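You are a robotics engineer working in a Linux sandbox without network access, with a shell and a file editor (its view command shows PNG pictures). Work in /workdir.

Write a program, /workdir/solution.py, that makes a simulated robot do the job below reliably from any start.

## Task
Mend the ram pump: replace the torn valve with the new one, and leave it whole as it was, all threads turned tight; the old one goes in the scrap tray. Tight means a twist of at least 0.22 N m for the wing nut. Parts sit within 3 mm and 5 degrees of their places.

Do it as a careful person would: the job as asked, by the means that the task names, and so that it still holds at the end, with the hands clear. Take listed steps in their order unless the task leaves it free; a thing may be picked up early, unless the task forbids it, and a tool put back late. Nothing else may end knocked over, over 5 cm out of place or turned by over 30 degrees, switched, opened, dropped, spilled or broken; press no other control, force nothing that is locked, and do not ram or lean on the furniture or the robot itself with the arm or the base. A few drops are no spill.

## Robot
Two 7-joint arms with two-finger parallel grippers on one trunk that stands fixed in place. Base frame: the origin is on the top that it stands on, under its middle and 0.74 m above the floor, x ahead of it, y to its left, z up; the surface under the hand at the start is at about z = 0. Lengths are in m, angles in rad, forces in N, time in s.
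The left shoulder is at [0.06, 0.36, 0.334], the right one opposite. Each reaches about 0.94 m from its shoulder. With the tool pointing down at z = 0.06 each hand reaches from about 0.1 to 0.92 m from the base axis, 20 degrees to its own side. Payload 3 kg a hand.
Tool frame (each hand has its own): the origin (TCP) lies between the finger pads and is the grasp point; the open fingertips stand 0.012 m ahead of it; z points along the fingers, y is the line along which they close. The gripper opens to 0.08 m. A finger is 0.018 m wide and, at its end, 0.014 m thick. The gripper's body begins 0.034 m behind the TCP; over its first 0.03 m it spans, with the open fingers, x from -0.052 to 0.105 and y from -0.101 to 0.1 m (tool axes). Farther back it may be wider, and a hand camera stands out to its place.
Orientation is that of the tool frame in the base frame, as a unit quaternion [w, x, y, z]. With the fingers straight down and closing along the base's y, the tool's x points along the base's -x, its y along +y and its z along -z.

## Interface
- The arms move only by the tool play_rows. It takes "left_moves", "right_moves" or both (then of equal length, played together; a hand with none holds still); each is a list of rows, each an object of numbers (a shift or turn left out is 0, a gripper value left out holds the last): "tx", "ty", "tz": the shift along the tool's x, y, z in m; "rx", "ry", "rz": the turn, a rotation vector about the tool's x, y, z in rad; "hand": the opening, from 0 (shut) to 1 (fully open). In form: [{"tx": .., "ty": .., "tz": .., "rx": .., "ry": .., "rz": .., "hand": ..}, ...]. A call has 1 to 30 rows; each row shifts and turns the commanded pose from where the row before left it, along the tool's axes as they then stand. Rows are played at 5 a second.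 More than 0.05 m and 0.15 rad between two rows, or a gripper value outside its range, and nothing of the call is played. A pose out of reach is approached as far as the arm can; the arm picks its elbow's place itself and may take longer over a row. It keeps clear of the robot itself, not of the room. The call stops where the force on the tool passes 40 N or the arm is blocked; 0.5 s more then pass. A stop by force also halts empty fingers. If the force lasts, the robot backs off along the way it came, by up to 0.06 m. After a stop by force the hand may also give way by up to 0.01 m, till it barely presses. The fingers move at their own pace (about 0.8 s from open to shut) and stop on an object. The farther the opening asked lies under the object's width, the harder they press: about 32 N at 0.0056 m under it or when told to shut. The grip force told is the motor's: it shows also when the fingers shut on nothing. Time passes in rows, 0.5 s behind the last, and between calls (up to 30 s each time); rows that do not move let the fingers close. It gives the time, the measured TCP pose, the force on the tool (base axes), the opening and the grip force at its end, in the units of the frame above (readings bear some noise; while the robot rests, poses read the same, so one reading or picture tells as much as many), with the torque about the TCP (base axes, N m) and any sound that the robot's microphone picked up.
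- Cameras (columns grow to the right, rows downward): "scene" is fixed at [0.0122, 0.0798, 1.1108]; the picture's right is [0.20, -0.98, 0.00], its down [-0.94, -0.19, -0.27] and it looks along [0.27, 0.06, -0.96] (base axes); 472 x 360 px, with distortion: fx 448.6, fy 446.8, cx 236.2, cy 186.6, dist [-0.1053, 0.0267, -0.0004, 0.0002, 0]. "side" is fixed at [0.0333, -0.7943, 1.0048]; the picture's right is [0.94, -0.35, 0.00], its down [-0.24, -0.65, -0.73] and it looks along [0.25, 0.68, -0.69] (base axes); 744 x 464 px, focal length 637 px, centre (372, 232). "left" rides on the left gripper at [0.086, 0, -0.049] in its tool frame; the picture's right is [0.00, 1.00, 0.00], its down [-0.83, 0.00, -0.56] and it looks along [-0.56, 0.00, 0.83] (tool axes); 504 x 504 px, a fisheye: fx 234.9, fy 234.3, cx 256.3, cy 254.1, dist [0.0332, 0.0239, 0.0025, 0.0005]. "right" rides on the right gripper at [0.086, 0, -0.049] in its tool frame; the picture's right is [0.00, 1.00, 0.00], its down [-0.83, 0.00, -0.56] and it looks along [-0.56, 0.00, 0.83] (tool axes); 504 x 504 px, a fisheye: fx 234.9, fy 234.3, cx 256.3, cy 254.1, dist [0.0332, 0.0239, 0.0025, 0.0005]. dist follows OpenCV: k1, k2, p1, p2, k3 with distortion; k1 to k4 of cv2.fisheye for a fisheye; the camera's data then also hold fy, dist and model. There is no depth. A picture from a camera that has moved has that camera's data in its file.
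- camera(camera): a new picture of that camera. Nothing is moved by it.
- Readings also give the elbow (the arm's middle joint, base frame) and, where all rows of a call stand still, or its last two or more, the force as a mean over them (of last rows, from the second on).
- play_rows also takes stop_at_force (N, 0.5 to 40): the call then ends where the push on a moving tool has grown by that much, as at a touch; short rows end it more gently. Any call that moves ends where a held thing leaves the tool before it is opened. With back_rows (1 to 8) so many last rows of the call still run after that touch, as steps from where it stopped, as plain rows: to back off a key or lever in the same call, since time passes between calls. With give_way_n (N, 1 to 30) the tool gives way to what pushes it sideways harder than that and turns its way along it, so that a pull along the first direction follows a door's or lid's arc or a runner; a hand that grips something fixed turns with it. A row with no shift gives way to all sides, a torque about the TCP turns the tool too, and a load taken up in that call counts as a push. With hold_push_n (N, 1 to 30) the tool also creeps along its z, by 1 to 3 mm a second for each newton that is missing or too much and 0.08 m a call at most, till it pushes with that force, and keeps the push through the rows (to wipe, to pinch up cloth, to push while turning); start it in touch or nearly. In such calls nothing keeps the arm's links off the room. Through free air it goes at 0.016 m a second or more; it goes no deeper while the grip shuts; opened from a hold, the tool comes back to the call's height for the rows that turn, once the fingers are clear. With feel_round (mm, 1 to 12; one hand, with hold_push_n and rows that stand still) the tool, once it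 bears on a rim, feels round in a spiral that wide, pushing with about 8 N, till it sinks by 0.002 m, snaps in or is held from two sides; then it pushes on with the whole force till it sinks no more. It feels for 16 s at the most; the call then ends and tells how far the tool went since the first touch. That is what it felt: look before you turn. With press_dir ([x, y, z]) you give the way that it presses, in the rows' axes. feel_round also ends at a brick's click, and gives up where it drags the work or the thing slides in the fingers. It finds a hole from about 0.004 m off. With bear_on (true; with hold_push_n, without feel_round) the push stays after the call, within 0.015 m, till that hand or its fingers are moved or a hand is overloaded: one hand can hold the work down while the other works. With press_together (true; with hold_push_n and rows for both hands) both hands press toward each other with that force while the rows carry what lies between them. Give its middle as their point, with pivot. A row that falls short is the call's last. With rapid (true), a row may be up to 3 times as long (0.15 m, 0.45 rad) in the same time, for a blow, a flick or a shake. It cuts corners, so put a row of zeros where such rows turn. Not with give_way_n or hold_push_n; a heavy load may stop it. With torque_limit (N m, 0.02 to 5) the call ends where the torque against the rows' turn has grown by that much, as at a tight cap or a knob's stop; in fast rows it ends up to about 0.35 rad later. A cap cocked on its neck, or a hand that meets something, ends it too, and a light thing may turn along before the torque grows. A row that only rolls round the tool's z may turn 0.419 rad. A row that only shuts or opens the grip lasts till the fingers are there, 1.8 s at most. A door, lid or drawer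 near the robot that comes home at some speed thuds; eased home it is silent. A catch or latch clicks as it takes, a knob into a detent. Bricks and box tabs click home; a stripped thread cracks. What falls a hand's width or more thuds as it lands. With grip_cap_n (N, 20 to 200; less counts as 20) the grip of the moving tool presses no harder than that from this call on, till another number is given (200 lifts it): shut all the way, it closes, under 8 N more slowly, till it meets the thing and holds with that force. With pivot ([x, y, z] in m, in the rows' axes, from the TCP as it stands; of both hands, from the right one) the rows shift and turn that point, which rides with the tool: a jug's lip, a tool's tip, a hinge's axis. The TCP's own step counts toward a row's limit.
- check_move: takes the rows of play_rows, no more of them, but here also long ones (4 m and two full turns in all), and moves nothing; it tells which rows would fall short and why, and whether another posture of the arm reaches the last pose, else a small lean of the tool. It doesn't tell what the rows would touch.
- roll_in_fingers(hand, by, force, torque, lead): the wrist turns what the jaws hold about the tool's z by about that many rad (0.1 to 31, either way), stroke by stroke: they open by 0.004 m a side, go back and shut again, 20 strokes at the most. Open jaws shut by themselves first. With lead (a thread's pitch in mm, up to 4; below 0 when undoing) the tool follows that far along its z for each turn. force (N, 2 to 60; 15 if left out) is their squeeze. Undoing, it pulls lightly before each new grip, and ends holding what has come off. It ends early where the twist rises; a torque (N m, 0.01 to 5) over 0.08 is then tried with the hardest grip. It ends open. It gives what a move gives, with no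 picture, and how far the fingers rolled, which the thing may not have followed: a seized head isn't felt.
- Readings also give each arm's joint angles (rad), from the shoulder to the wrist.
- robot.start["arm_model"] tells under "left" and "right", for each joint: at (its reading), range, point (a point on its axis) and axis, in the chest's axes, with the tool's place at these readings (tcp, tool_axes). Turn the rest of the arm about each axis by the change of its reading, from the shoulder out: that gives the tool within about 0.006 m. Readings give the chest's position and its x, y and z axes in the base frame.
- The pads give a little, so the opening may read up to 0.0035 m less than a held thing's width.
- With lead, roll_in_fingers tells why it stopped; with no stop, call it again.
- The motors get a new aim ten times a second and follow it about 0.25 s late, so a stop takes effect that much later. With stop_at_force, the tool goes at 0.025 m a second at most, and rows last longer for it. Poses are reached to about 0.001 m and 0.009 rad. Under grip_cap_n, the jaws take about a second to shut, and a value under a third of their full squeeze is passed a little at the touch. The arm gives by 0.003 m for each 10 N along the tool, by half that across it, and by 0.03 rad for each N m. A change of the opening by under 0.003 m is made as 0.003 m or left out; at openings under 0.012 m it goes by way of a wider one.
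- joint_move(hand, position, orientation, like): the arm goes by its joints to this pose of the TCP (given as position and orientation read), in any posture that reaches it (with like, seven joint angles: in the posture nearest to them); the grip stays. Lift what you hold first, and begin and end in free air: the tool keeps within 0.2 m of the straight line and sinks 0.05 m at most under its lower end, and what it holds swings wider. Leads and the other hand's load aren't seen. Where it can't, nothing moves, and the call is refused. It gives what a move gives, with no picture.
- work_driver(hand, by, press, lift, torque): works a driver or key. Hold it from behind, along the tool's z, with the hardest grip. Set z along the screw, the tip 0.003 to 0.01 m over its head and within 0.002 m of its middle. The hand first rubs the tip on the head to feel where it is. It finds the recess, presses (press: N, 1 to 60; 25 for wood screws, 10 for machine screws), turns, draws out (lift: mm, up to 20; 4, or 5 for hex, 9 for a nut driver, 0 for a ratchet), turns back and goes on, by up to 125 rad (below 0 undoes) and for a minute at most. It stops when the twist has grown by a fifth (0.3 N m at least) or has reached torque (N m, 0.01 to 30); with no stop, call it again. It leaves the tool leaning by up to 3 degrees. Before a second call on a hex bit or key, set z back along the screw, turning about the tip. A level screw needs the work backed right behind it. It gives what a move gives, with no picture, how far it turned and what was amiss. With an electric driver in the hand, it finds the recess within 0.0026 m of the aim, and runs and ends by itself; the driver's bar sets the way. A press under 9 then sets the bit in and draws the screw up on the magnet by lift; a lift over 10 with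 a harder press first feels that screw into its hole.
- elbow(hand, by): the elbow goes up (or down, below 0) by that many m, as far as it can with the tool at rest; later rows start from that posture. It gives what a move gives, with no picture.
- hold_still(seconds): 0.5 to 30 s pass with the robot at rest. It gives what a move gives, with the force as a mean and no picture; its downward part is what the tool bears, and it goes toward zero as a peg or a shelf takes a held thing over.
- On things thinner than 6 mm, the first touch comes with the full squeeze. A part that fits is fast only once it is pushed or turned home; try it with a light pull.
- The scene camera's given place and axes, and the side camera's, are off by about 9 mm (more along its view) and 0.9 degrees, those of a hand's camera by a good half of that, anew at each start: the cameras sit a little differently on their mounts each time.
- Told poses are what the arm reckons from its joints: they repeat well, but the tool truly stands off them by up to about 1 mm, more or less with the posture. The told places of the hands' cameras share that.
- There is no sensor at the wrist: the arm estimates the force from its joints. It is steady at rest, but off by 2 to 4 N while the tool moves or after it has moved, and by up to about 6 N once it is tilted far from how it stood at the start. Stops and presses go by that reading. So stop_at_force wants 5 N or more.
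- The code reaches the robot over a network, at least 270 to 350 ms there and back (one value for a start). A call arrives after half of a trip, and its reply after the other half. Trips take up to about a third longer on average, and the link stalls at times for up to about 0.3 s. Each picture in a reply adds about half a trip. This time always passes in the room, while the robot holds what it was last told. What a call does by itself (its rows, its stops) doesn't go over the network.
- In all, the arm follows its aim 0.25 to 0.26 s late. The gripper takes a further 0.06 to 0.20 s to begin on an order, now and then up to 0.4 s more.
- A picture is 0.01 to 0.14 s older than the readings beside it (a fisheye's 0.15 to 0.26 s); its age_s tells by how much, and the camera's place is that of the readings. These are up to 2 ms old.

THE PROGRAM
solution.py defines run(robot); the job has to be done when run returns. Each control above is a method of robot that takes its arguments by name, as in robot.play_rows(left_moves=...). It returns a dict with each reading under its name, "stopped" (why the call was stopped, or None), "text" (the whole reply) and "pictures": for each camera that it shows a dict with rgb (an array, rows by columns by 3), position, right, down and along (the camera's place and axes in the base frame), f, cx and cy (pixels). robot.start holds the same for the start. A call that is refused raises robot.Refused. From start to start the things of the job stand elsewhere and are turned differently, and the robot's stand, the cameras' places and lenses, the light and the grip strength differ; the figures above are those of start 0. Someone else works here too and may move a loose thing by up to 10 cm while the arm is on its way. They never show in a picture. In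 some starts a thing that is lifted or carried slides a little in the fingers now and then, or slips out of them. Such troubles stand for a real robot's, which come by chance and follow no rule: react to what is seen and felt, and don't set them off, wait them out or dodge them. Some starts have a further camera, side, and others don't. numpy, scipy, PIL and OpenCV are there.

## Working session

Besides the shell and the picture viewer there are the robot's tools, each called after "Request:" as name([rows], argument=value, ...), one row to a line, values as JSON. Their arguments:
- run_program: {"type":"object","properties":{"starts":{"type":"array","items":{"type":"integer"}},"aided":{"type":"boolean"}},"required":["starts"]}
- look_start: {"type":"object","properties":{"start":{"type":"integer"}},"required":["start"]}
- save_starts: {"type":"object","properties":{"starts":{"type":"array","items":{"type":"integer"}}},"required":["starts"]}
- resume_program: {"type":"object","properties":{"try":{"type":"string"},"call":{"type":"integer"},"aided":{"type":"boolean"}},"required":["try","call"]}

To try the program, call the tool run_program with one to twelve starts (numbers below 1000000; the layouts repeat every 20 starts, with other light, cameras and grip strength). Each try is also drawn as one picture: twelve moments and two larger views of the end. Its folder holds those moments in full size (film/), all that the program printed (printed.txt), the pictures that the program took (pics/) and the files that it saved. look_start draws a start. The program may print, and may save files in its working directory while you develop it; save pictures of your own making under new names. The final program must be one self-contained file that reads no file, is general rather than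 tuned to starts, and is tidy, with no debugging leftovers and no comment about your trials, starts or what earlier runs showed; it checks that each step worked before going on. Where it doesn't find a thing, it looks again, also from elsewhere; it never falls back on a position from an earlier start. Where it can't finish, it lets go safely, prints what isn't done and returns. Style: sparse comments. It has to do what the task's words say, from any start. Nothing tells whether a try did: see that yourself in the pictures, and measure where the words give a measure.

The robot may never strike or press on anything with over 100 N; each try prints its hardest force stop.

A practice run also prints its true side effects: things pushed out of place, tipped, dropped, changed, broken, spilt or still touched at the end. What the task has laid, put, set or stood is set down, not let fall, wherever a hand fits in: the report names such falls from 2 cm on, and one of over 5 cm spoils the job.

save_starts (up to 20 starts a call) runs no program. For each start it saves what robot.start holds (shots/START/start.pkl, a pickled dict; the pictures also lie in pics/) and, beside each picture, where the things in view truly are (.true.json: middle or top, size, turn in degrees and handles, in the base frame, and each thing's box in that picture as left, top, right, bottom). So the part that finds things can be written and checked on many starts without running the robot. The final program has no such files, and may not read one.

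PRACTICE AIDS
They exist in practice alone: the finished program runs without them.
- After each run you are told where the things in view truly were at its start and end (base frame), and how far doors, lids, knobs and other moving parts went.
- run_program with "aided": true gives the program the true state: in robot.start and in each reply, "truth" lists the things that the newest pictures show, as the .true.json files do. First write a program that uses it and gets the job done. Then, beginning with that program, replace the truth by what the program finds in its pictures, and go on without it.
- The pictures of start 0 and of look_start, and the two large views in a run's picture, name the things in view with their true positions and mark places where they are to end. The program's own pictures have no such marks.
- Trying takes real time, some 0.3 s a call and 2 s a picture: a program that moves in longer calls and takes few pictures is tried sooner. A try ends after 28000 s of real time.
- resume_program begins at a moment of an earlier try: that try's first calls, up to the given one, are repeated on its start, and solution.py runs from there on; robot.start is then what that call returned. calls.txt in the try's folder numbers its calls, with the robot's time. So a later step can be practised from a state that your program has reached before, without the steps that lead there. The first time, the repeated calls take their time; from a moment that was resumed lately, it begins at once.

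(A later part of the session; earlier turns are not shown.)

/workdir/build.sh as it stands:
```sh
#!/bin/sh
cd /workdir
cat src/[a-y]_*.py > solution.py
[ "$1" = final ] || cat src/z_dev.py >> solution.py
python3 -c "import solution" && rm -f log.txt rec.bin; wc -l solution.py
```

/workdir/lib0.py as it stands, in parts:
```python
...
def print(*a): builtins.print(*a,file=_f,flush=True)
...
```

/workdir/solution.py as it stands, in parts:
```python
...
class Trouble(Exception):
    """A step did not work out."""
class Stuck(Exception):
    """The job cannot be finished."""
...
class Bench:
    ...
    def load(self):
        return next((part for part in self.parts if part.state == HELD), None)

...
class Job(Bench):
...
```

```bash
cd /workdir && cp solution.py final_v6.py && cat >> solution.py <<'EOF'


_run = run


def run(robot):
    y = [t for t in robot.start['truth'] if 'dome' in str(t)][0]
    print(y)
    mode = int(round(sum(robot.start['right_position']) * 1e4)) % 3
    print('mode', mode)
    park, fired = Job.park, []

    def bad_park(self, part):
        target = (self.nuts[1], self.yoke, self.dome)[mode]
        if part is target and not fired:
            fired.append(1)
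            raise Stuck('forced')
        if fired and mode == 1:
            raise Trouble('forced no place')
        return park(self, part)
    Job.park = bad_park
    _run(robot)
EOF
python -c "import solution"; python - <<'EOF'
import pickle,glob
for s in range(20):
    try:
        d=pickle.load(open(f'/workdir/shots/{s}/start.pkl','rb'))
        print(s,int(round(sum(d['right_position'])*1e4))%3,end='; ')
    except Exception as e: print(s,e)
EOF
```

```text
0 2; 1 2; 2 0; 3 2; 4 0; 5 0; 6 1; 7 1; 8 1; 9 1; 10 1; 11 1; 12 2; 13 2; 14 1; 15 0; 16 0; 17 0; 18 2; 19 1; 
```

Request:
run_program(starts=[0,2,6], aided=true)

```text
start 0: the program ran to its end; ended at 596 s after 411 calls; force stops 1, the hardest at 40 N; side effects: none; picture: runs/051_start0/film.png
truly, at the start (base frame, m): new valve middle [0.263, 0.118, 0.011], turned -72.0 degrees; air dome middle [0.37, 0.12, 0.132], turned -90.0 degrees; yoke bar middle [0.37, 0.12, 0.187], turned -90.0 degrees; wing nut middle [0.37, 0.175, 0.202], turned -90.0 degrees; wing nut middle [0.37, 0.065, 0.202], turned -90.0 degrees; ram scrap top [0.316, -0.123, 0.004], turned -68.0 degrees; leaflet middle [0.551, 0.419, 0.133], turned -79.0 degrees; tin oiler middle [0.5, -0.08, 0.088], turned -86.0 degrees
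truly, at the end (base frame, m): new valve middle [0.263, 0.118, 0.011], turned -72.0 degrees; air dome middle [0.18, -0.03, 0.062], turned -10.0 degrees; yoke bar middle [0.391, -0.389, 0.005], turned -135.0 degrees; wing nut middle [0.181, 0.12, 0.011], turned -150.0 degrees; wing nut middle [0.421, -0.255, 0.011], turned 151.0 degrees; torn valve middle [0.37, 0.12, 0.081], turned -90.0 degrees; ram scrap top [0.316, -0.123, 0.004], turned -68.0 degrees; scrap tray middle [0.316, -0.123, 0.014], turned -68.0 degrees
{'name': 'air dome', 'centre': [0.37, 0.12, 0.132], 'size': [0.07, 0.07, 0.124], 'yaw': -90.0, 'tilt': 0, 'foot_top_z': [0.07, 0.194]}
mode 2
Giving up: forced
Not done: the new valve is not in its place
Not done: the air dome is not in its place
Not done: the yoke is not in its place
Not done: the wing nut is not in its place
Not done: the wing nut is not in its place
Not done: the torn valve is not in the scrap tray
Not done: the wing nuts are not tightened

start 2: the program ran to its end; ended at 306 s after 208 calls; force stops 0; side effects: none; picture: runs/051_start2/film.png
truly, at the start (base frame, m): new valve middle [0.217, -0.065, 0.011], turned 17.0 degrees; air dome middle [0.37, 0.07, 0.132], turned -90.0 degrees; yoke bar middle [0.37, 0.07, 0.187], turned -90.0 degrees; wing nut middle [0.37, 0.125, 0.202], turned -90.0 degrees; wing nut middle [0.37, 0.015, 0.202], turned -90.0 degrees; ram scrap top [0.359, -0.141, 0.004], turned 174.0 degrees; leaflet middle [0.653, 0.259, 0.133], turned -100.0 degrees; tin oiler middle [0.5, -0.13, 0.088], turned -86.0 degrees
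truly, at the end (base frame, m): new valve middle [0.217, -0.065, 0.011], turned 17.0 degrees; air dome middle [0.37, 0.07, 0.132], turned -90.0 degrees; yoke bar middle [0.37, 0.07, 0.187], turned -90.0 degrees; wing nut middle [0.224, -0.001, 0.011], turned 167.0 degrees; wing nut middle [0.37, 0.015, 0.202], turned -90.0 degrees; ram scrap top [0.359, -0.141, 0.004], turned 174.0 degrees; scrap tray middle [0.359, -0.141, 0.014], turned 174.0 degrees; tin oiler middle [0.5, -0.13, 0.088], turned -86.0 degrees
{'name': 'air dome', 'centre': [0.37, 0.07, 0.132], 'size': [0.07, 0.07, 0.124], 'yaw': -90.0, 'tilt': 0, 'foot_top_z': [0.07, 0.194]}
mode 0
Giving up: forced
Not done: the new valve is not in its place
Not done: the wing nut is not in its place
Not done: the torn valve is not in the scrap tray
Not done: the wing nuts are not tightened

start 6: the program ran to its end; ended at 553 s after 378 calls; force stops 0; side effects: none; picture: runs/051_start6/film.png
truly, at the start (base frame, m): new valve middle [0.285, -0.195, 0.011], turned -20.0 degrees; air dome middle [0.37, 0.12, 0.132], turned -90.0 degrees; yoke bar middle [0.37, 0.12, 0.187], turned -90.0 degrees; wing nut middle [0.37, 0.175, 0.202], turned -90.0 degrees; wing nut middle [0.37, 0.065, 0.202], turned -90.0 degrees; ram scrap top [0.431, -0.223, 0.004], turned -118.0 degrees; tin oiler middle [0.5, -0.08, 0.088], turned -86.0 degrees; scrap tray middle [0.431, -0.223, 0.014], turned -118.0 degrees
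truly, at the end (base frame, m): new valve middle [0.285, -0.195, 0.011], turned -20.0 degrees; air dome middle [0.37, 0.12, 0.132], turned -90.0 degrees; yoke bar middle [0.371, 0.12, 0.187], turned -90.0 degrees; wing nut middle [0.36, -0.121, 0.011], turned 148.0 degrees; wing nut middle [0.39, -0.39, 0.011], turned 135.0 degrees; ram scrap top [0.431, -0.223, 0.004], turned -118.0 degrees; tin oiler middle [0.5, -0.08, 0.088], turned -86.0 degrees
{'name': 'air dome', 'centre': [0.37, 0.12, 0.132], 'size': [0.07, 0.07, 0.124], 'yaw': -90.0, 'tilt': 0, 'foot_top_z': [0.07, 0.194]}
mode 1
Giving up: forced
Not done: the new valve is not in its place
Not done: the yoke is not in its place
Not done: the wing nut is not in its place
Not done: the wing nut is not in its place
Not done: the torn valve is not in the scrap tray
Not done: the wing nuts are not tightened
```

```bash
cd /workdir && cp final_v6.py solution.py && cat src/z_dev.py && ls runs | tail -60 | tr '\n' ' ' && grep -l "passed 40\|40 N\|force on the tool" runs/04[5-9]*/log.txt | head -20
```

```text
# ======================= development harness (never shipped) =======================
import pickle as _pk, time as _tm, traceback as _tb, builtins as _bi, os as _os, json as _js
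_f = open('log.txt', 'w'); _rec = open('rec.bin', 'wb'); _S = dict(n=0, depth=0, truth={}, clock=0, job=None, pics=0, step=0, q=0, trouble=0)
_CFG = _js.load(open('/workdir/cfg.json')) if _os.path.exists('/workdir/cfg.json') else {}
np.set_printoptions(precision=1, suppress=True, linewidth=250)
def _log(*a): _bi.print('%4d %4.0f' % (_S['n'], _S['clock']), ' ' * _S['depth'], *a, file=_f, flush=True)
def _p(T): return 'None' if T is None else '(%.1f %.1f %.1f y%.0f t%.1f)' % (*(T[:3, 3] * 1e3), heading(T) / DEG, tilt(T) / DEG)
def _h(T): return 'held(%.1f %.1f %.1f lean %.1f %.1f)' % (*(T[:3, 3] * 1e3), np.arctan2(T[0, 2], -T[2, 2]) / DEG, np.arcsin(T[1, 2]) / DEG)
_NAMES = {'wing nut': 'wing nut', 'yoke': 'yoke bar', 'air dome': 'air dome', 'torn valve': 'torn', 'new valve': 'new valve', 'scrap tray': 'scrap tray'}
def _true(part, T):
    c = [t for t in _S.get('now') or [] if _NAMES[part.name] in t['name'] and 'centre' in t]
    if not c or T is None: return ''
    mid = apply(T, (0, 0, part.shape.points[:, 2].max() / 2)); t = min(c, key=lambda t: norm(mid - t['centre']))
    return 'TRUE-est %s tilt %s/%.0f' % ((np.array(t['centre']) - mid) * 1e3, t.get('tilt'), tilt(T) / DEG)
print = lambda *a: _log('PRINT', *a) if not str(a[0]).startswith('Trying') else None
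def _tool_of(r):
    p = r['cam']; R = Rotation.from_matrix(np.array([p[k] for k in ('right', 'down', 'along')]).T @ MOUNT[:3, :3].T).as_matrix()
    return frame(p['position'] - R @ (r['lever'] if r.get('lever') is not None else MOUNT[:3, 3]), R)
class _Stop(Exception): pass
class _Proxy:
    def __init__(s, r): s.r = r; s.start = r.start; s.Refused = r.Refused
    def __getattr__(s, name):
        def call(**k):
            _S['n'] += 1; r = getattr(s.r, name)(**k); _S['clock'] = r.get('clock', _S['clock'])
            if name == 'camera':
                _S['now'] = r.get('truth'); p = dict(r['pictures'][k['camera']]); p.pop('rgb'); j = _S['job']
                _pk.dump(dict(lever=np.linalg.lstsq(j.arm.levers[:, :6], j.arm.levers[:, 6], rcond=None)[0][:3] if len(j.arm.levers) > 3 else None, n=_S['n'], cam=p, truth=r.get('truth'), width=j.arm.width, mount=j.arm.mount.copy(), pump=j.pump, tray=j.tray.pose,
                              parts=[(q.name, q.pose, q.held, q.state) for q in j.parts], stack=[f.name for f in _tb.extract_stack()][-9:]), _rec); _rec.flush()
                for t in r.get('truth') or []:
                    if t['name'] in ('tin oiler', 'leaflet', 'scrap tray', 'new valve'):
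                        c = np.array(t.get('centre', t.get('top'))); o = _S['truth'].get(t['name']); _S['truth'][t['name']] = c
                        if o is not None and norm(o - c) > 0.004 and (t['name'] != 'new valve' or j.fresh.held is None and j.fresh.last_hold is None): _log('!! MOVED', t['name'], o * 1e3, c * 1e3)
            elif name == 'joint_move': _log('!! UNWIND', (np.array(r['right_joint angles']) * 100).astype(int), r['stopped'])
            elif name == 'play_rows':
                extra = [l for l in r['text'].split('\n') if l and not l.startswith(('left', 'right', 'chest', 'clock', 'truth'))]
                o = {a: b for a, b in k.items() if 'moves' not in a}
                extra = [e for e in extra if not e.startswith('stops so far')]
                if r['stopped'] or o or any('sound' in e or 'hear' in e or 'short' in e for e in extra):
                    _log('.', o, 'z%.1f' % (r['right_position'][2] * 1e3), 'F', r['right_force'], 'Mz', r['right_moment'][2], 'w', r['right_width'], ' | '.join(extra).replace('(right hand): the force on the tool changed by as much as was asked', 'TOUCH').split('; the commanded')[0][:200])
            return r
        return call
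def _wrap(name, show=None, enter=False):
    f = getattr(Job, name, None)
    if f is None: return
    def g(self, *a, **k):
        part = a[0] if a and isinstance(a[0], Part) else None
        if enter: _log('>', name, part.name if part else ''); _S['depth'] += 1
        try: r = f(self, *a, **k)
        except Trouble as e:
            if not getattr(e, 'seen', 0):
                _log('!! TROUBLE in', name, ':', str(e)[:130], '| q%.2f tool' % _S['q'], _p(self.arm.pose), 'w', self.arm.width, (self.arm.read('joint angles') * 100).astype(int)); e.seen = 1; _S['trouble'] += 1
                if _S['trouble'] > _CFG.get('troubles', 6): raise _Stop()
            raise
        finally: _S['depth'] -= enter
        if show and (name != 'choose' or r): _log(name, show(self, part, r))
        return r
    setattr(Job, name, g)
for _n in ('take_off', 'pick_up', 'fit', 'discard', 'recover', 'screw', 'tighten', 'drag'): _wrap(_n, None, True)
_wrap('park', lambda j, p, r: _p(p.pose), True)
_wrap('hunt', lambda j, p, r: '%s %s %s' % (_p(p.pose), p.state, _true(p, p.pose)), True)
_wrap('locate', lambda j, p, r: '%s q%.2f at %s %s' % (r is not None, _S['q'], _p(_S['T']), _true(p, _S['T'])))
_wrap('seen_on_pump', lambda j, p, r: '%s q%.2f' % (r, _S['q']))
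_wrap('confirm', lambda j, p, r: '%s q%.2f %s' % (p.name, _S['q'], _true(p, p.pose)))
_wrap('find_pump', lambda j, p, r: '%s mount %s fingers %.2f' % (_p(j.pump), (j.arm.mount - MOUNT)[:3, 3] * 1e3, np.mean([_match([v], finger_lines(v.width), v.tool, None)[0] for v in r])))
_wrap('choose', lambda j, p, r: (r or '') and '%s open %.0f db %.1f' % (j.arm.split(r.pose) * np.r_[1e3, 1e3, 1e3, [1 / DEG] * 4], r.grip.opening * 1e3, r.drawback))
_wrap('check_hold', lambda j, p, r: '%s q%.2f alt %.2f %s %s w%.1f %s' % (_h(p.held), _S['m'], _S['q'], _h(inv(j.arm.pose) @ _S['T']), 'ok' if p.straight else 'CROOKED', j.arm.width * 1e3, _true(p, j.arm.pose @ p.held)))
_wrap('close_on', lambda j, p, r: 'w%.1f g%.0f F%s' % (j.arm.width * 1e3, j.arm.read('grip_force'), j.arm.read('force')))
_wrap('see_nut', lambda j, p, r: 'h%.2f y%.1f q%.2f %s' % (r * 1e3, heading(p.pose) / DEG, _S['q'], _true(p, p.pose)))
_wrap('is_free', lambda j, p, r: '%s F%s' % (r, j.arm.read('force')))
_wrap('wrench', lambda j, p, r: '%s y%.1f h%.2f' % (r, heading(p.pose) / DEG, (p.pose - p.home)[2, 3] * 1e3))
_wrap('lower_home', lambda j, p, r: 'off home %s F%s' % (((j.arm.pose @ p.held)[:3, 3] - p.home[:3, 3]) * 1e3, j.arm.read('force')))
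_search, _match = search, match
def search(*a, **k):
    m = _S.get('m'); r = _search(*a, **k); _S['T'], _S['q'] = r; _S['m'] = m; return r
def match(*a, **k):
    r = _match(*a, **k); _S['m'] = r[0]; return r
_init, _advance, _stock, _travel = Job.__init__, Job.advance, Job.take_stock, Job.travel
_KEYS = ('pose', 'home', 'held', 'last_hold', 'last_place', 'state', 'straight', 'mishaps')
def _new(self, robot):
    _init(self, robot); _S['job'] = self
    _S['rng'] = np.random.default_rng([_CFG.get('seed', 0), int(robot.start['pictures']['scene']['rgb'].sum())] if 'state' not in _CFG else _CFG.get('seed', 0))
def _adv(self):
    _S['step'] += 1
    if _S['step'] > _CFG.get('last', 999): raise _Stop()
    _log('J', (self.arm.read('joint angles') * 100).astype(int))
    if self.stocked: _pk.dump(dict(pump=self.pump, fixed=self.fixed.astype(np.float16), table=self.table, mount=self.arm.mount, offsets=self.arm.offsets, levers=self.arm.levers, scrapped=self.scrapped, tight=self.tight,
                  parts=[{k: getattr(q, k) for k in _KEYS} | {'grip': q.grip and tuple(q.grip)} for q in self.parts + [self.tray]]), open('state_%d.pkl' % _S['n'], 'wb'))
    return _advance(self)
def _st(self):
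    if 'state' not in _CFG: return _stock(self)
    self.stocked = True; d = _pk.load(open(_CFG['state'], 'rb')); _S['n'] = int(_CFG['state'].split('_')[-1][:-4])
    self.pump, self.fixed, self.table, self.arm.offsets, self.scrapped, self.tight = d['pump'], d['fixed'].astype(float).round(3), d['table'], d['offsets'], d['scrapped'], d['tight']; self.arm.mount[:] = d['mount']
    self.arm.levers = d.get('levers', np.vstack([np.eye(3, 7, 3), 99 * np.c_[np.eye(3, 6), MOUNT[:3, 3]]]))
    for q, s in zip(self.parts + [self.tray], d['parts']):
        for k in _KEYS: setattr(q, k, s[k])
        q.grip = s['grip'] and (q.grips[0] if s['grip'] == tuple(q.grips[0]) else Grip(*s['grip']))
    import glob
    base = _CFG.get('base', _os.path.dirname(_CFG['state'])); f = open(base + '/rec.bin', 'rb'); self.first_views = []
    for name in sorted(p for p in glob.glob(base + '/pics/*_right.png') if '/000' not in p)[:4]:
        r = _pk.load(f); self.first_views.append(View(dict(r['cam'], rgb=cv2.imread(name)[..., ::-1].copy()), _tool_of(r), r['width'], self.arm.mount))
    if 'then' in _CFG: exec(open(_CFG['then']).read(), dict(globals(), self=self))
def _tv(self, goal, within=2 * MM):
    part = self.load
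    if part and apart(self.arm.pose[:3, 3], goal[:3, 3]) > 0.12 and (self.off_pump(self.arm.pose[:3, 3]) == 0 or self.off_pump(goal[:3, 3]) == 0):
        key = (self.parts.index(part), self.scrapped)
        if key not in _S.setdefault('dropped', set()) and part.name in _CFG.get('which', part.name) and _S['rng'].random() < _CFG.get('drop', 0):
            poses = self.route(goal, self.room()) or [goal]; poses = self.arm.path(self.arm.pose, poses, 0.02)[1:]
            ok = [k for k, T in enumerate(poses) if _CFG.get('near', [0, 1])[0] <= apart(T[:3, 3], self.pump[:3, 3]) <= _CFG.get('near', [0, 1])[1]] or [len(poses) // 2]
            k = ok[_S['rng'].integers(len(ok))]; rows = self.arm.rows([self.arm.pose] + poses[:k + 3]); rows[max(k - 2, 0)]['hand'] = min(1, (self.arm.width + 0.012) / 0.08)
            _S['dropped'].add(key); self.arm.must(rows); self.arm.grip(0); _S['trouble'] -= 1
            _log('INJECTED drop', part.name, _p(poses[k])); raise Trouble('injected')
        _S['dropped'].add(key)
    _travel(self, goal, within)
Job.__init__, Job.advance, Job.take_stock, Job.travel = _new, _adv, _st, _tv
_run = run
def run(robot):
    t0 = _tm.process_time()
    try: _run(_Proxy(robot))
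    except _Stop: _log('STOPPED by harness')
    except Exception: _log(_tb.format_exc()); raise
    _log('END cpu %.0f' % (_tm.process_time() - t0))
045_start176 045_start177 045_start178 045_start179 045_start181 045_start186 045_start187 045_start191 046_start178 047_start200 047_start201 047_start202 047_start203 047_start204 047_start205 047_start206 047_start207 047_start208 047_start209 047_start210 047_start211 048_start212 048_start213 048_start214 048_start215 048_start216 048_start217 048_start218 048_start219 048_start220 048_start221 048_start222 048_start223 049_start219 049_start224 049_start225 049_start226 049_start227 049_start228 049_start229 049_start230 049_start231 049_start232 049_start233 049_start234 050_start300 050_start301 050_start302 050_start303 050_start304 050_start305 050_start306 050_start307 050_start308 050_start309 050_start310 050_start311 051_start0 051_start2 051_start6 runs/047_start203/log.txt
runs/048_start223/log.txt
runs/049_start219/log.txt
```

```bash
cd /workdir && tail -22 runs/051_start0/calls.txt; ls runs/051_start0 runs/051_start0/pics | tail -12
```

```text
390 564.8 s play_rows
391 566.6 s play_rows
392 567.6 s play_rows
393 568.0 s camera
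394 570.8 s play_rows
395 571.8 s play_rows
396 572.1 s camera
397 573.7 s check_move
398 574.1 s check_move
399 578.9 s play_rows
400 580.0 s play_rows
401 581.0 s play_rows
402 581.3 s camera
403 585.1 s play_rows
404 586.9 s play_rows
405 588.0 s play_rows
406 590.2 s play_rows
407 591.6 s play_rows
408 592.6 s play_rows
409 592.9 s camera
410 593.5 s check_move
411 595.6 s play_rows
421_right.json
421_right.png
427_right.json
427_right.png
441_right.json
441_right.png
444_right.json
444_right.png
450_right.json
450_right.png
458_right.json
458_right.png
```

```bash
cd /workdir && for f in runs/04[3-9]*/log.txt; do grep -H -B4 -A2 "passed 40\|40 N\|force on the tool" $f | cut -c1-260; done | head -60; sed -n 370,390p runs/051_start0/calls.txt
```

```text
runs/043_start154/log.txt- 485  707  > pick_up yoke
runs/043_start154/log.txt- 485  707   > drag yoke
runs/043_start154/log.txt- 486  707    choose [439.3  78.2  23.7 -13.    7.5   0.   60. ] open 0 db 0.0
runs/043_start154/log.txt- 492  728    . {'stop_at_force': 6} z24.3 F [-0.6, 1.0, -0.1] Mz -0.03 w 0.0 stopped in row 26 TOUCH
runs/043_start154/log.txt: 493  731    . {'hold_push_n': 7, 'press_dir': [np.float64(-0.257642048155989), np.float64(-0.002274171834101571), np.float64(0.9662377570579904)]} z24.1 F [-0.9, 0.0, 1.3] Mz -0.13 w 0.0 stopped in row 12 (right hand): the force on t
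runs/043_start154/log.txt- 495  735  J [ 39  69  46 183 -42  97   5]
runs/043_start154/log.txt- 495  735  > hunt yoke
runs/044_start167/log.txt-  52   75  > hunt scrap tray
runs/044_start167/log.txt-  68   96   locate False q0.20 at (-33.9 26.0 2.1 y90 t2.3) TRUE-est [ 387.4 -173.    -2.1] tilt 0/2
runs/044_start167/log.txt-  84  117   locate False q0.40 at (362.5 -166.0 -2.5 y112 t0.3) TRUE-est [-8.6 19.   2.5] tilt 0/0
runs/044_start167/log.txt- 100  139   locate False q0.19 at (375.1 328.3 -3.7 y93 t4.0) 
runs/044_start167/log.txt: 104  150   . {} z278.3 F [-0.7, -0.9, 0.4] Mz -0.2 w 0.0799 stopped in row 5 (right hand): the force on the tool passed its limit at 40 N (the readings are from after the stop)
runs/044_start167/log.txt: 104  150   !! TROUBLE in hunt : a move was stopped: stopped in row 5 (right hand): the force on the tool passed its limit at 40 N (the readings are from after the | q0.19 tool (615.4 -485.7 278.4 y86 t179.4) w 0.0799 [ 102   48 -136 
runs/044_start167/log.txt- 104  150  > recover 
runs/044_start167/log.txt- 106  153  J [ 108   43 -144  197   47  115  109]
runs/044_start167/log.txt: 109  156  . {} z349.0 F [0.0, -1.4, 0.5] Mz -0.01 w 0.0799 stopped in row 3 (right hand): the force on the tool passed its limit at 40 N (the readings are from after the stop)
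runs/044_start167/log.txt- 143  204  find_pump (270.1 219.6 -0.3 y-90 t0.0) mount [2.6 0.9 5.9] fingers 0.78
runs/044_start167/log.txt- 143  204  > hunt new valve
--
runs/044_start167/log.txt- 162  234  > hunt scrap tray
runs/044_start167/log.txt- 178  254   locate False q0.21 at (-34.6 32.8 1.7 y92 t3.1) TRUE-est [ 387.9 -180.    -1.6] tilt 0/3
runs/044_start167/log.txt- 194  275   locate False q0.38 at (362.7 -166.4 -2.7 y112 t0.2) TRUE-est [-8.7 19.3  2.7] tilt 0/0
runs/044_start167/log.txt- 211  298   locate False q0.15 at (374.8 325.2 -2.8 y96 t2.6) 
runs/044_start167/log.txt: 215  309   . {} z280.1 F [0.5, -1.2, 1.3] Mz -0.27 w 0.0799 stopped in row 5 (right hand): the force on the tool passed its limit at 40 N (the readings are from after the stop)
runs/044_start167/log.txt: 215  309   !! TROUBLE in hunt : a move was stopped: stopped in row 5 (right hand): the force on the tool passed its limit at 40 N (the readings are from after the | q0.15 tool (615.4 -464.7 280.1 y87 t179.4) w 0.0799 [ 110   49 -140 
runs/044_start167/log.txt- 215  309  > recover 
runs/044_start167/log.txt- 217  312  J [ 116   46 -149  199   49  116  108]
runs/044_start167/log.txt: 221  317  !! UNWIND [ 129   35 -168  177   38  135  106] stopped (right hand): the force on the tool passed its limit at 46 N (the readings are from after the stop); the commanded pose is now the measured one
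runs/044_start167/log.txt- 256  368  find_pump (270.1 219.6 -0.1 y-90 t0.0) mount [2.6 0.9 5.9] fingers 0.78
runs/044_start167/log.txt- 256  368  > hunt new valve
runs/044_start169/log.txt- 453  663   choose [400.4 -43.9  22.3 -17.   17.    0.  225. ] open 36 db 2.0
runs/044_start169/log.txt- 461  675   confirm new valve q0.77 TRUE-est [ 1.2  0.6 -0.1] tilt 0/0
runs/044_start169/log.txt- 464  678   confirm new valve q0.75 TRUE-est [ 1.3  0.7 -0.1] tilt 0/0
runs/044_start169/log.txt- 465  682   . {'stop_at_force': 8} z22.5 F [-0.8, -0.6, 1.1] Mz 0.11 w 0.0361 head pan, tilt: [-0.539, 1.201]
runs/044_start169/log.txt: 470  688   . {} z22.6 F [-0.1, 0.4, 1.0] Mz 0.06 w 0.0101 head pan, tilt: [-0.539, 1.201] | stopped in row 1 (right hand): the force on the tool passed its limit at 40 N (the readings are from after the stop)
runs/044_start169/log.txt- 470  688   close_on w10.1 g30 F[-0.1  0.4  1. ]
runs/044_start169/log.txt- 473  691   check_hold held(9.1 -0.1 20.4 lean -24.0 0.2) q0.59 alt 0.61 held(9.4 0.0 20.6 lean -25.2 0.1) CROOKED w10.1 TRUE-est [ 1.2  0.6 -0.4] tilt 0/0
--
runs/044_start169/log.txt- 554  809   check_hold held(0.5 -0.1 92.6 lean -0.5 0.0) q0.66 alt 0.66 held(0.9 -0.2 91.6 lean -0.3 0.1) ok w57.0 TRUE-est [ 0.3 -0.4  0.1] tilt 0/0
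runs/044_start169/log.txt- 559  817   . {'stop_at_force': 7} z162.5 F [-0.9, 0.5, -4.9] Mz 0.06 w 0.057 head pan, tilt: [-0.539, 1.201] | stopped in row 9 TOUCH
runs/044_start169/log.txt- 561  818   check_hold held(1.0 -0.1 92.5 lean -0.7 0.0) q0.69 alt 0.69 held(1.5 -0.1 91.1 lean -0.6 0.1) ok w57.0 TRUE-est [ 0.3 -0.8 -0. ] tilt 0/0
runs/044_start169/log.txt- 561  818   lower_home off home [ 0.   0.2 -0.1] F[-1.1  0.6 -5.1]
runs/044_start169/log.txt: 562  820   . {} z163.0 F [-0.7, -0.9, -0.7] Mz 0.04 w 0.0741 head pan, tilt: [-0.539, 1.201] | stopped in row 1 (right hand): the force on the tool passed its limit at 40 N (the readings are from after the stop)
runs/044_start169/log.txt- 565  822   confirm air dome q0.65 TRUE-est [ 0.7 -0.9 -0.2] tilt 0/0
runs/044_start169/log.txt- 565  822  J [ 75  -1  36 245   0  68  15]
runs/047_start203/log.txt- 413  580  > park air dome
runs/047_start203/log.txt- 414  580   choose [ 420.1 -194.8   91.6   -0.3    0.3    0.    75. ] open 80 db 1.2
runs/047_start203/log.txt- 420  591   check_hold held(-0.4 -0.3 91.7 lean 0.4 0.2) q0.73 alt 0.73 held(-0.6 -0.3 91.8 lean 0.7 0.1) ok w56.9 TRUE-est [0.5 0.3 0. ] tilt 1/1
runs/047_start203/log.txt- 421  595   . {'stop_at_force': 6} z95.7 F [-1.4, -0.3, -5.5] Mz 0.17 w 0.0569 
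runs/047_start203/log.txt: 422  597   . {'stop_at_force': 6} z92.1 F [-1.5, 1.0, -3.0] Mz 0.13 w 0.0569 stopped in row 7 (right hand): the force on the tool passed its limit at 40 N (the readings are from after the stop)
runs/047_start203/log.txt- 426  600   confirm air dome q0.69 TRUE-est [ 0.6 -0.1  0.3] tilt 0/0
runs/047_start203/log.txt- 426  600  park (414.4 -192.9 -0.3 y-70 t0.0)
runs/048_start223/log.txt- 683  968  > pick_up air dome
runs/048_start223/log.txt- 683  968   > drag air dome
runs/048_start223/log.txt- 684  968    choose [ 135.9 -100.7   75.1  -15.   -26.     0.   150. ] open 0 db -2.7
runs/048_start223/log.txt- 688  986    . {'stop_at_force': 6} z78.9 F [0.0, -0.3, 0.1] Mz 0.07 w 0.0 stopped in row 23 TOUCH
runs/048_start223/log.txt: 689  990    . {'hold_push_n': 7, 'press_dir': [np.float64(-0.4980703286895145), np.float64(-0.006624020780613832), np.float64(0.867111336581305)]} z73.0 F [0.2, 1.4, -0.2] Mz -0.1 w 0.0057 stopped in row 12 (right hand): the force on
runs/048_start223/log.txt- 691  993  J [114 -10  30 286 -71  73 -55]
runs/048_start223/log.txt- 691  993  > hunt air dome
--
370 534.4 s play_rows
371 536.0 s play_rows
372 537.0 s play_rows
373 538.1 s play_rows
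374 538.3 s camera
375 541.3 s play_rows
376 543.4 s play_rows
377 544.8 s play_rows
378 546.2 s play_rows
379 547.3 s play_rows
380 547.7 s camera
381 549.5 s play_rows
382 549.9 s check_move
383 554.3 s play_rows
384 555.3 s play_rows
385 556.4 s play_rows
386 557.4 s play_rows
387 558.4 s play_rows
388 561.6 s play_rows
389 562.7 s play_rows
390 564.8 s play_rows
```

```bash
cd /workdir && ./build.sh final && cmp solution.py final_v6.py && cmp solution.py runs/050_start300/solution.py && echo same
```

```text
1638 solution.py
same
```

Request:
run_program(starts=[312,313,314,315,316,317,318,319,320,321,322,323])

```text
start 312: the program ran to its end; ended at 1584 s after 1114 calls; force stops 0; side effects: none; picture: runs/052_start312/film.png
truly, at the start (base frame, m): new valve middle [0.363, -0.119, 0.011], turned -154.0 degrees; air dome middle [0.32, 0.07, 0.132], turned -90.0 degrees; yoke bar middle [0.32, 0.07, 0.187], turned -90.0 degrees; wing nut middle [0.32, 0.125, 0.202], turned -90.0 degrees; wing nut middle [0.32, 0.015, 0.202], turned -90.0 degrees; ram scrap top [0.176, 0.053, 0.004], turned 3.0 degrees; tin oiler middle [0.45, -0.13, 0.088], turned -86.0 degrees; leaflet middle [0.5, 0.339, 0.133], turned -86.0 degrees
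truly, at the end (base frame, m): new valve middle [0.32, 0.069, 0.081], turned -71.0 degrees; air dome middle [0.32, 0.07, 0.132], turned -89.0 degrees; yoke bar middle [0.32, 0.071, 0.187], turned -90.0 degrees; wing nut middle [0.32, 0.125, 0.202], turned -125.0 degrees; wing nut middle [0.32, 0.015, 0.202], turned -106.0 degrees; torn valve middle [0.177, 0.051, 0.015], turned 5.0 degrees; ram scrap top [0.176, 0.053, 0.004], turned 3.0 degrees; scrap tray middle [0.176, 0.053, 0.014], turned 3.0 degrees; tin oiler middle [0.45, -0.13, 0.088], turned -86.0 degrees; leaflet middle [0.5, 0.339, 0.133], turned -86.0 degrees
Trying again: a move was stopped: stopped in row 15 (right hand): the held thing left the tool; the commanded pose is now the measured one
Trying again: the wing nut is not where it should be
The pump is mended.

start 313: the program ran to its end; ended at 1601 s after 1100 calls; force stops 0; side effects: none; picture: runs/052_start313/film.png
truly, at the start (base frame, m): new valve middle [0.132, -0.074, 0.011], turned 72.0 degrees; air dome middle [0.27, 0.12, 0.132], turned -90.0 degrees; yoke bar middle [0.27, 0.12, 0.187], turned -90.0 degrees; wing nut middle [0.27, 0.175, 0.202], turned -90.0 degrees; wing nut middle [0.27, 0.065, 0.202], turned -90.0 degrees; ram scrap top [0.307, -0.225, 0.004], turned -97.0 degrees; leaflet middle [0.482, 0.517, 0.133], turned -106.0 degrees
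truly, at the end (base frame, m): new valve middle [0.27, 0.12, 0.081], turned 10.0 degrees; air dome middle [0.27, 0.119, 0.132], turned -89.0 degrees; yoke bar middle [0.27, 0.12, 0.187], turned -90.0 degrees; wing nut middle [0.27, 0.175, 0.202], turned -111.0 degrees; wing nut middle [0.27, 0.065, 0.202], turned -109.0 degrees; torn valve middle [0.309, -0.225, 0.015], turned -113.0 degrees; ram scrap top [0.307, -0.225, 0.004], turned -97.0 degrees; tin oiler middle [0.4, -0.08, 0.088], turned -86.0 degrees; leaflet middle [0.482, 0.517, 0.133], turned -106.0 degrees
The pump is mended.

start 314: the program ran to its end; ended at 1558 s after 1096 calls; force stops 0; side effects: none; picture: runs/052_start314/film.png
truly, at the start (base frame, m): new valve middle [0.338, -0.036, 0.011], turned -54.0 degrees; air dome middle [0.32, 0.17, 0.132], turned -90.0 degrees; yoke bar middle [0.32, 0.17, 0.187], turned -90.0 degrees; wing nut middle [0.32, 0.225, 0.202], turned -90.0 degrees; wing nut middle [0.32, 0.115, 0.202], turned -90.0 degrees; ram scrap top [0.422, -0.184, 0.004], turned -63.0 degrees; leaflet middle [0.536, 0.391, 0.133], turned -101.0 degrees; tin oiler middle [0.45, -0.03, 0.088], turned -86.0 degrees
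truly, at the end (base frame, m): new valve middle [0.32, 0.17, 0.081], turned 36.0 degrees; air dome middle [0.321, 0.17, 0.132], turned -90.0 degrees; yoke bar middle [0.32, 0.17, 0.187], turned -90.0 degrees; wing nut middle [0.32, 0.225, 0.203], turned -89.0 degrees; wing nut middle [0.32, 0.115, 0.202], turned -156.0 degrees; torn valve middle [0.424, -0.184, 0.015], turned -84.0 degrees; ram scrap top [0.422, -0.184, 0.004], turned -63.0 degrees; tin oiler middle [0.45, -0.03, 0.088], turned -86.0 degrees; leaflet middle [0.536, 0.391, 0.133], turned -101.0 degrees
The pump is mended.

start 315: the program ran to its end; ended at 1466 s after 1029 calls; force stops 0; side effects: none; picture: runs/052_start315/film.png
truly, at the start (base frame, m): new valve middle [0.308, -0.048, 0.011], turned 90.0 degrees; air dome middle [0.37, 0.17, 0.132], turned -90.0 degrees; yoke bar middle [0.37, 0.17, 0.187], turned -90.0 degrees; wing nut middle [0.37, 0.225, 0.202], turned -90.0 degrees; wing nut middle [0.37, 0.115, 0.202], turned -90.0 degrees; ram scrap top [0.446, -0.199, 0.004], turned -95.0 degrees; leaflet middle [0.582, 0.53, 0.133], turned -93.0 degrees; tin oiler middle [0.5, -0.03, 0.088], turned -86.0 degrees
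truly, at the end (base frame, m): new valve middle [0.37, 0.169, 0.081], turned 6.0 degrees; air dome middle [0.37, 0.17, 0.132], turned -92.0 degrees; yoke bar middle [0.37, 0.171, 0.187], turned -90.0 degrees; wing nut middle [0.37, 0.225, 0.202], turned -126.0 degrees; wing nut middle [0.37, 0.115, 0.202], turned -107.0 degrees; torn valve middle [0.447, -0.201, 0.015], turned -114.0 degrees; ram scrap top [0.446, -0.199, 0.004], turned -95.0 degrees; tin oiler middle [0.5, -0.03, 0.088], turned -86.0 degrees
Trying again: the new valve is not where it should be
The pump is mended.

start 316: the program ran to its end; ended at 1575 s after 1111 calls; force stops 0; side effects: none; picture: runs/052_start316/film.png
truly, at the start (base frame, m): new valve middle [0.256, -0.068, 0.011], turned 100.0 degrees; air dome middle [0.37, 0.12, 0.132], turned -90.0 degrees; yoke bar middle [0.37, 0.12, 0.187], turned -90.0 degrees; wing nut middle [0.37, 0.175, 0.202], turned -90.0 degrees; wing nut middle [0.37, 0.065, 0.202], turned -90.0 degrees; ram scrap top [0.491, -0.227, 0.004], turned -80.0 degrees; leaflet middle [0.661, 0.499, 0.133], turned -98.0 degrees; tin oiler middle [0.5, -0.08, 0.088], turned -86.0 degrees; scrap tray middle [0.491, -0.227, 0.014], turned -80.0 degrees
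truly, at the end (base frame, m): new valve middle [0.37, 0.12, 0.081], turned 67.0 degrees; air dome middle [0.37, 0.121, 0.132], turned -90.0 degrees; yoke bar middle [0.37, 0.12, 0.187], turned -90.0 degrees; wing nut middle [0.37, 0.175, 0.203], turned -72.0 degrees; wing nut middle [0.37, 0.065, 0.202], turned -157.0 degrees; torn valve middle [0.491, -0.227, 0.015], turned -112.0 degrees; ram scrap top [0.491, -0.227, 0.004], turned -80.0 degrees; tin oiler middle [0.5, -0.08, 0.088], turned -86.0 degrees
The pump is mended.

start 317: the program ran to its end; ended at 1446 s after 1003 calls; force stops 0; side effects: none; picture: runs/052_start317/film.png
truly, at the start (base frame, m): new valve middle [0.146, 0.092, 0.011], turned 77.0 degrees; air dome middle [0.32, 0.17, 0.132], turned -90.0 degrees; yoke bar middle [0.32, 0.17, 0.187], turned -90.0 degrees; wing nut middle [0.32, 0.225, 0.202], turned -90.0 degrees; wing nut middle [0.32, 0.115, 0.202], turned -90.0 degrees; ram scrap top [0.37, -0.208, 0.004], turned -75.0 degrees; tin oiler middle [0.45, -0.03, 0.088], turned -86.0 degrees; leaflet middle [0.621, 0.415, 0.133], turned -91.0 degrees; scrap tray middle [0.37, -0.208, 0.014], turned -75.0 degrees
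truly, at the end (base frame, m): new valve middle [0.32, 0.169, 0.081], turned -19.0 degrees; air dome middle [0.32, 0.169, 0.132], turned -91.0 degrees; yoke bar middle [0.32, 0.169, 0.187], turned -90.0 degrees; wing nut middle [0.32, 0.225, 0.202], turned -108.0 degrees; wing nut middle [0.32, 0.115, 0.202], turned -120.0 degrees; torn valve middle [0.371, -0.206, 0.015], turned -81.0 degrees; ram scrap top [0.37, -0.208, 0.004], turned -75.0 degrees; tin oiler middle [0.45, -0.03, 0.088], turned -86.0 degrees
The pump is mended.

start 318: the program ran to its end; ended at 1483 s after 1032 calls; force stops 0; side effects: none; picture: runs/052_start318/film.png
truly, at the start (base frame, m): new valve middle [0.164, 0.152, 0.011], turned 171.0 degrees; air dome middle [0.32, 0.17, 0.132], turned -90.0 degrees; yoke bar middle [0.32, 0.17, 0.187], turned -90.0 degrees; wing nut middle [0.32, 0.225, 0.202], turned -90.0 degrees; wing nut middle [0.32, 0.115, 0.202], turned -90.0 degrees; ram scrap top [0.303, -0.187, 0.004], turned -83.0 degrees; tin oiler middle [0.45, -0.03, 0.088], turned -86.0 degrees; leaflet middle [0.554, 0.346, 0.133], turned -70.0 degrees
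truly, at the end (base frame, m): new valve middle [0.32, 0.169, 0.081], turned 73.0 degrees; air dome middle [0.321, 0.17, 0.132], turned -89.0 degrees; yoke bar middle [0.32, 0.171, 0.187], turned -90.0 degrees; wing nut middle [0.32, 0.225, 0.202], turned -132.0 degrees; wing nut middle [0.32, 0.115, 0.203], turned -92.0 degrees; torn valve middle [0.305, -0.189, 0.015], turned -99.0 degrees; ram scrap top [0.303, -0.187, 0.004], turned -83.0 degrees; leaflet middle [0.554, 0.346, 0.133], turned -70.0 degrees; tin oiler middle [0.45, -0.03, 0.088], turned -86.0 degrees
The pump is mended.

start 319: the program ran to its end; ended at 1477 s after 1016 calls; force stops 0; side effects: none; picture: runs/052_start319/film.png
truly, at the start (base frame, m): new valve middle [0.21, 0.112, 0.011], turned -129.0 degrees; air dome middle [0.32, 0.12, 0.132], turned -90.0 degrees; yoke bar middle [0.32, 0.12, 0.187], turned -90.0 degrees; wing nut middle [0.32, 0.175, 0.202], turned -90.0 degrees; wing nut middle [0.32, 0.065, 0.202], turned -90.0 degrees; ram scrap top [0.288, -0.176, 0.004], turned -61.0 degrees; leaflet middle [0.573, 0.35, 0.133], turned -80.0 degrees; tin oiler middle [0.45, -0.08, 0.088], turned -86.0 degrees
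truly, at the end (base frame, m): new valve middle [0.32, 0.119, 0.081], turned -108.0 degrees; air dome middle [0.32, 0.12, 0.132], turned -91.0 degrees; yoke bar middle [0.32, 0.121, 0.187], turned -90.0 degrees; wing nut middle [0.32, 0.175, 0.202], turned -120.0 degrees; wing nut middle [0.32, 0.065, 0.202], turned -118.0 degrees; torn valve middle [0.289, -0.178, 0.015], turned -85.0 degrees; ram scrap top [0.288, -0.176, 0.004], turned -61.0 degrees; tin oiler middle [0.45, -0.08, 0.088], turned -86.0 degrees; leaflet middle [0.573, 0.35, 0.133], turned -80.0 degrees
The pump is mended.

start 320: the program ran to its end; ended at 1460 s after 1041 calls; force stops 0; side effects: none; picture: runs/052_start320/film.png
truly, at the start (base frame, m): new valve middle [0.263, 0.118, 0.011], turned -72.0 degrees; air dome middle [0.37, 0.12, 0.132], turned -90.0 degrees; yoke bar middle [0.37, 0.12, 0.187], turned -90.0 degrees; wing nut middle [0.37, 0.175, 0.202], turned -90.0 degrees; wing nut middle [0.37, 0.065, 0.202], turned -90.0 degrees; ram scrap top [0.316, -0.123, 0.004], turned -68.0 degrees; leaflet middle [0.551, 0.419, 0.133], turned -79.0 degrees; tin oiler middle [0.5, -0.08, 0.088], turned -86.0 degrees
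truly, at the end (base frame, m): new valve middle [0.37, 0.119, 0.081], turned -18.0 degrees; air dome middle [0.37, 0.12, 0.132], turned -90.0 degrees; yoke bar middle [0.37, 0.121, 0.187], turned -90.0 degrees; wing nut middle [0.37, 0.175, 0.202], turned -111.0 degrees; wing nut middle [0.37, 0.065, 0.202], turned -136.0 degrees; torn valve middle [0.316, -0.121, 0.015], turned -65.0 degrees; ram scrap top [0.316, -0.123, 0.004], turned -68.0 degrees; tin oiler middle [0.5, -0.08, 0.088], turned -86.0 degrees; scrap tray middle [0.316, -0.123, 0.014], turned -68.0 degrees; leaflet middle [0.551, 0.419, 0.133], turned -79.0 degrees
Trying again: the yoke is not where it should be
The pump is mended.

start 321: the program ran to its end; ended at 1559 s after 1089 calls; force stops 0; side effects: none; picture: runs/052_start321/film.png
truly, at the start (base frame, m): new valve middle [0.264, -0.103, 0.011], turned 59.0 degrees; air dome middle [0.37, 0.07, 0.132], turned -90.0 degrees; yoke bar middle [0.37, 0.07, 0.187], turned -90.0 degrees; wing nut middle [0.37, 0.125, 0.202], turned -90.0 degrees; wing nut middle [0.37, 0.015, 0.202], turned -90.0 degrees; ram scrap top [0.405, -0.276, 0.004], turned -103.0 degrees; leaflet middle [0.611, 0.37, 0.133], turned -105.0 degrees; tin oiler middle [0.5, -0.13, 0.088], turned -86.0 degrees; scrap tray middle [0.405, -0.276, 0.014], turned -103.0 degrees
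truly, at the end (base frame, m): new valve middle [0.37, 0.069, 0.081], turned -48.0 degrees; air dome middle [0.371, 0.071, 0.132], turned -89.0 degrees; yoke bar middle [0.37, 0.071, 0.187], turned -90.0 degrees; wing nut middle [0.37, 0.125, 0.202], turned 45.0 degrees; wing nut middle [0.37, 0.015, 0.202], turned 71.0 degrees; torn valve middle [0.407, -0.275, 0.015], turned -114.0 degrees; ram scrap top [0.405, -0.276, 0.004], turned -103.0 degrees; tin oiler middle [0.5, -0.13, 0.088], turned -86.0 degrees
Trying again: the wing nut is not where it should be
The pump is mended.

start 322: the program ran to its end; ended at 1388 s after 972 calls; force stops 0; side effects: none; picture: runs/052_start322/film.png
truly, at the start (base frame, m): new valve middle [0.217, -0.065, 0.011], turned 17.0 degrees; air dome middle [0.37, 0.07, 0.132], turned -90.0 degrees; yoke bar middle [0.37, 0.07, 0.187], turned -90.0 degrees; wing nut middle [0.37, 0.125, 0.202], turned -90.0 degrees; wing nut middle [0.37, 0.015, 0.202], turned -90.0 degrees; ram scrap top [0.359, -0.14, 0.004], turned 174.0 degrees; leaflet middle [0.653, 0.26, 0.133], turned -100.0 degrees; tin oiler middle [0.5, -0.13, 0.088], turned -86.0 degrees
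truly, at the end (base frame, m): new valve middle [0.37, 0.07, 0.081], turned -33.0 degrees; air dome middle [0.369, 0.07, 0.132], turned -91.0 degrees; yoke bar middle [0.37, 0.07, 0.187], turned -90.0 degrees; wing nut middle [0.37, 0.125, 0.202], turned -129.0 degrees; wing nut middle [0.37, 0.015, 0.202], turned 56.0 degrees; torn valve middle [0.36, -0.139, 0.015], turned -99.0 degrees; ram scrap top [0.359, -0.14, 0.004], turned 174.0 degrees; tin oiler middle [0.5, -0.13, 0.088], turned -86.0 degrees; scrap tray middle [0.359, -0.14, 0.014], turned 174.0 degrees; leaflet middle [0.653, 0.26, 0.133], turned -100.0 degrees
The pump is mended.

start 323: the program ran to its end; ended at 1497 s after 1026 calls; force stops 0; side effects: none; picture: runs/052_start323/film.png
truly, at the start (base frame, m): new valve middle [0.142, 0.106, 0.011], turned 94.0 degrees; air dome middle [0.32, 0.17, 0.132], turned -90.0 degrees; yoke bar middle [0.32, 0.17, 0.187], turned -90.0 degrees; wing nut middle [0.32, 0.225, 0.202], turned -90.0 degrees; wing nut middle [0.32, 0.115, 0.202], turned -90.0 degrees; ram scrap top [0.26, -0.091, 0.004], turned -62.0 degrees; leaflet middle [0.505, 0.364, 0.133], turned -86.0 degrees; tin oiler middle [0.45, -0.03, 0.088], turned -86.0 degrees
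truly, at the end (base frame, m): new valve middle [0.32, 0.17, 0.081], turned 60.0 degrees; air dome middle [0.32, 0.169, 0.132], turned -91.0 degrees; yoke bar middle [0.32, 0.169, 0.187], turned -90.0 degrees; wing nut middle [0.32, 0.225, 0.202], turned -104.0 degrees; wing nut middle [0.32, 0.115, 0.202], turned -122.0 degrees; torn valve middle [0.261, -0.092, 0.015], turned -62.0 degrees; ram scrap top [0.26, -0.091, 0.004], turned -62.0 degrees; leaflet middle [0.505, 0.364, 0.133], turned -86.0 degrees; tin oiler middle [0.45, -0.03, 0.088], turned -86.0 degrees; scrap tray middle [0.26, -0.091, 0.014], turned -62.0 degrees
The pump is mended.
```

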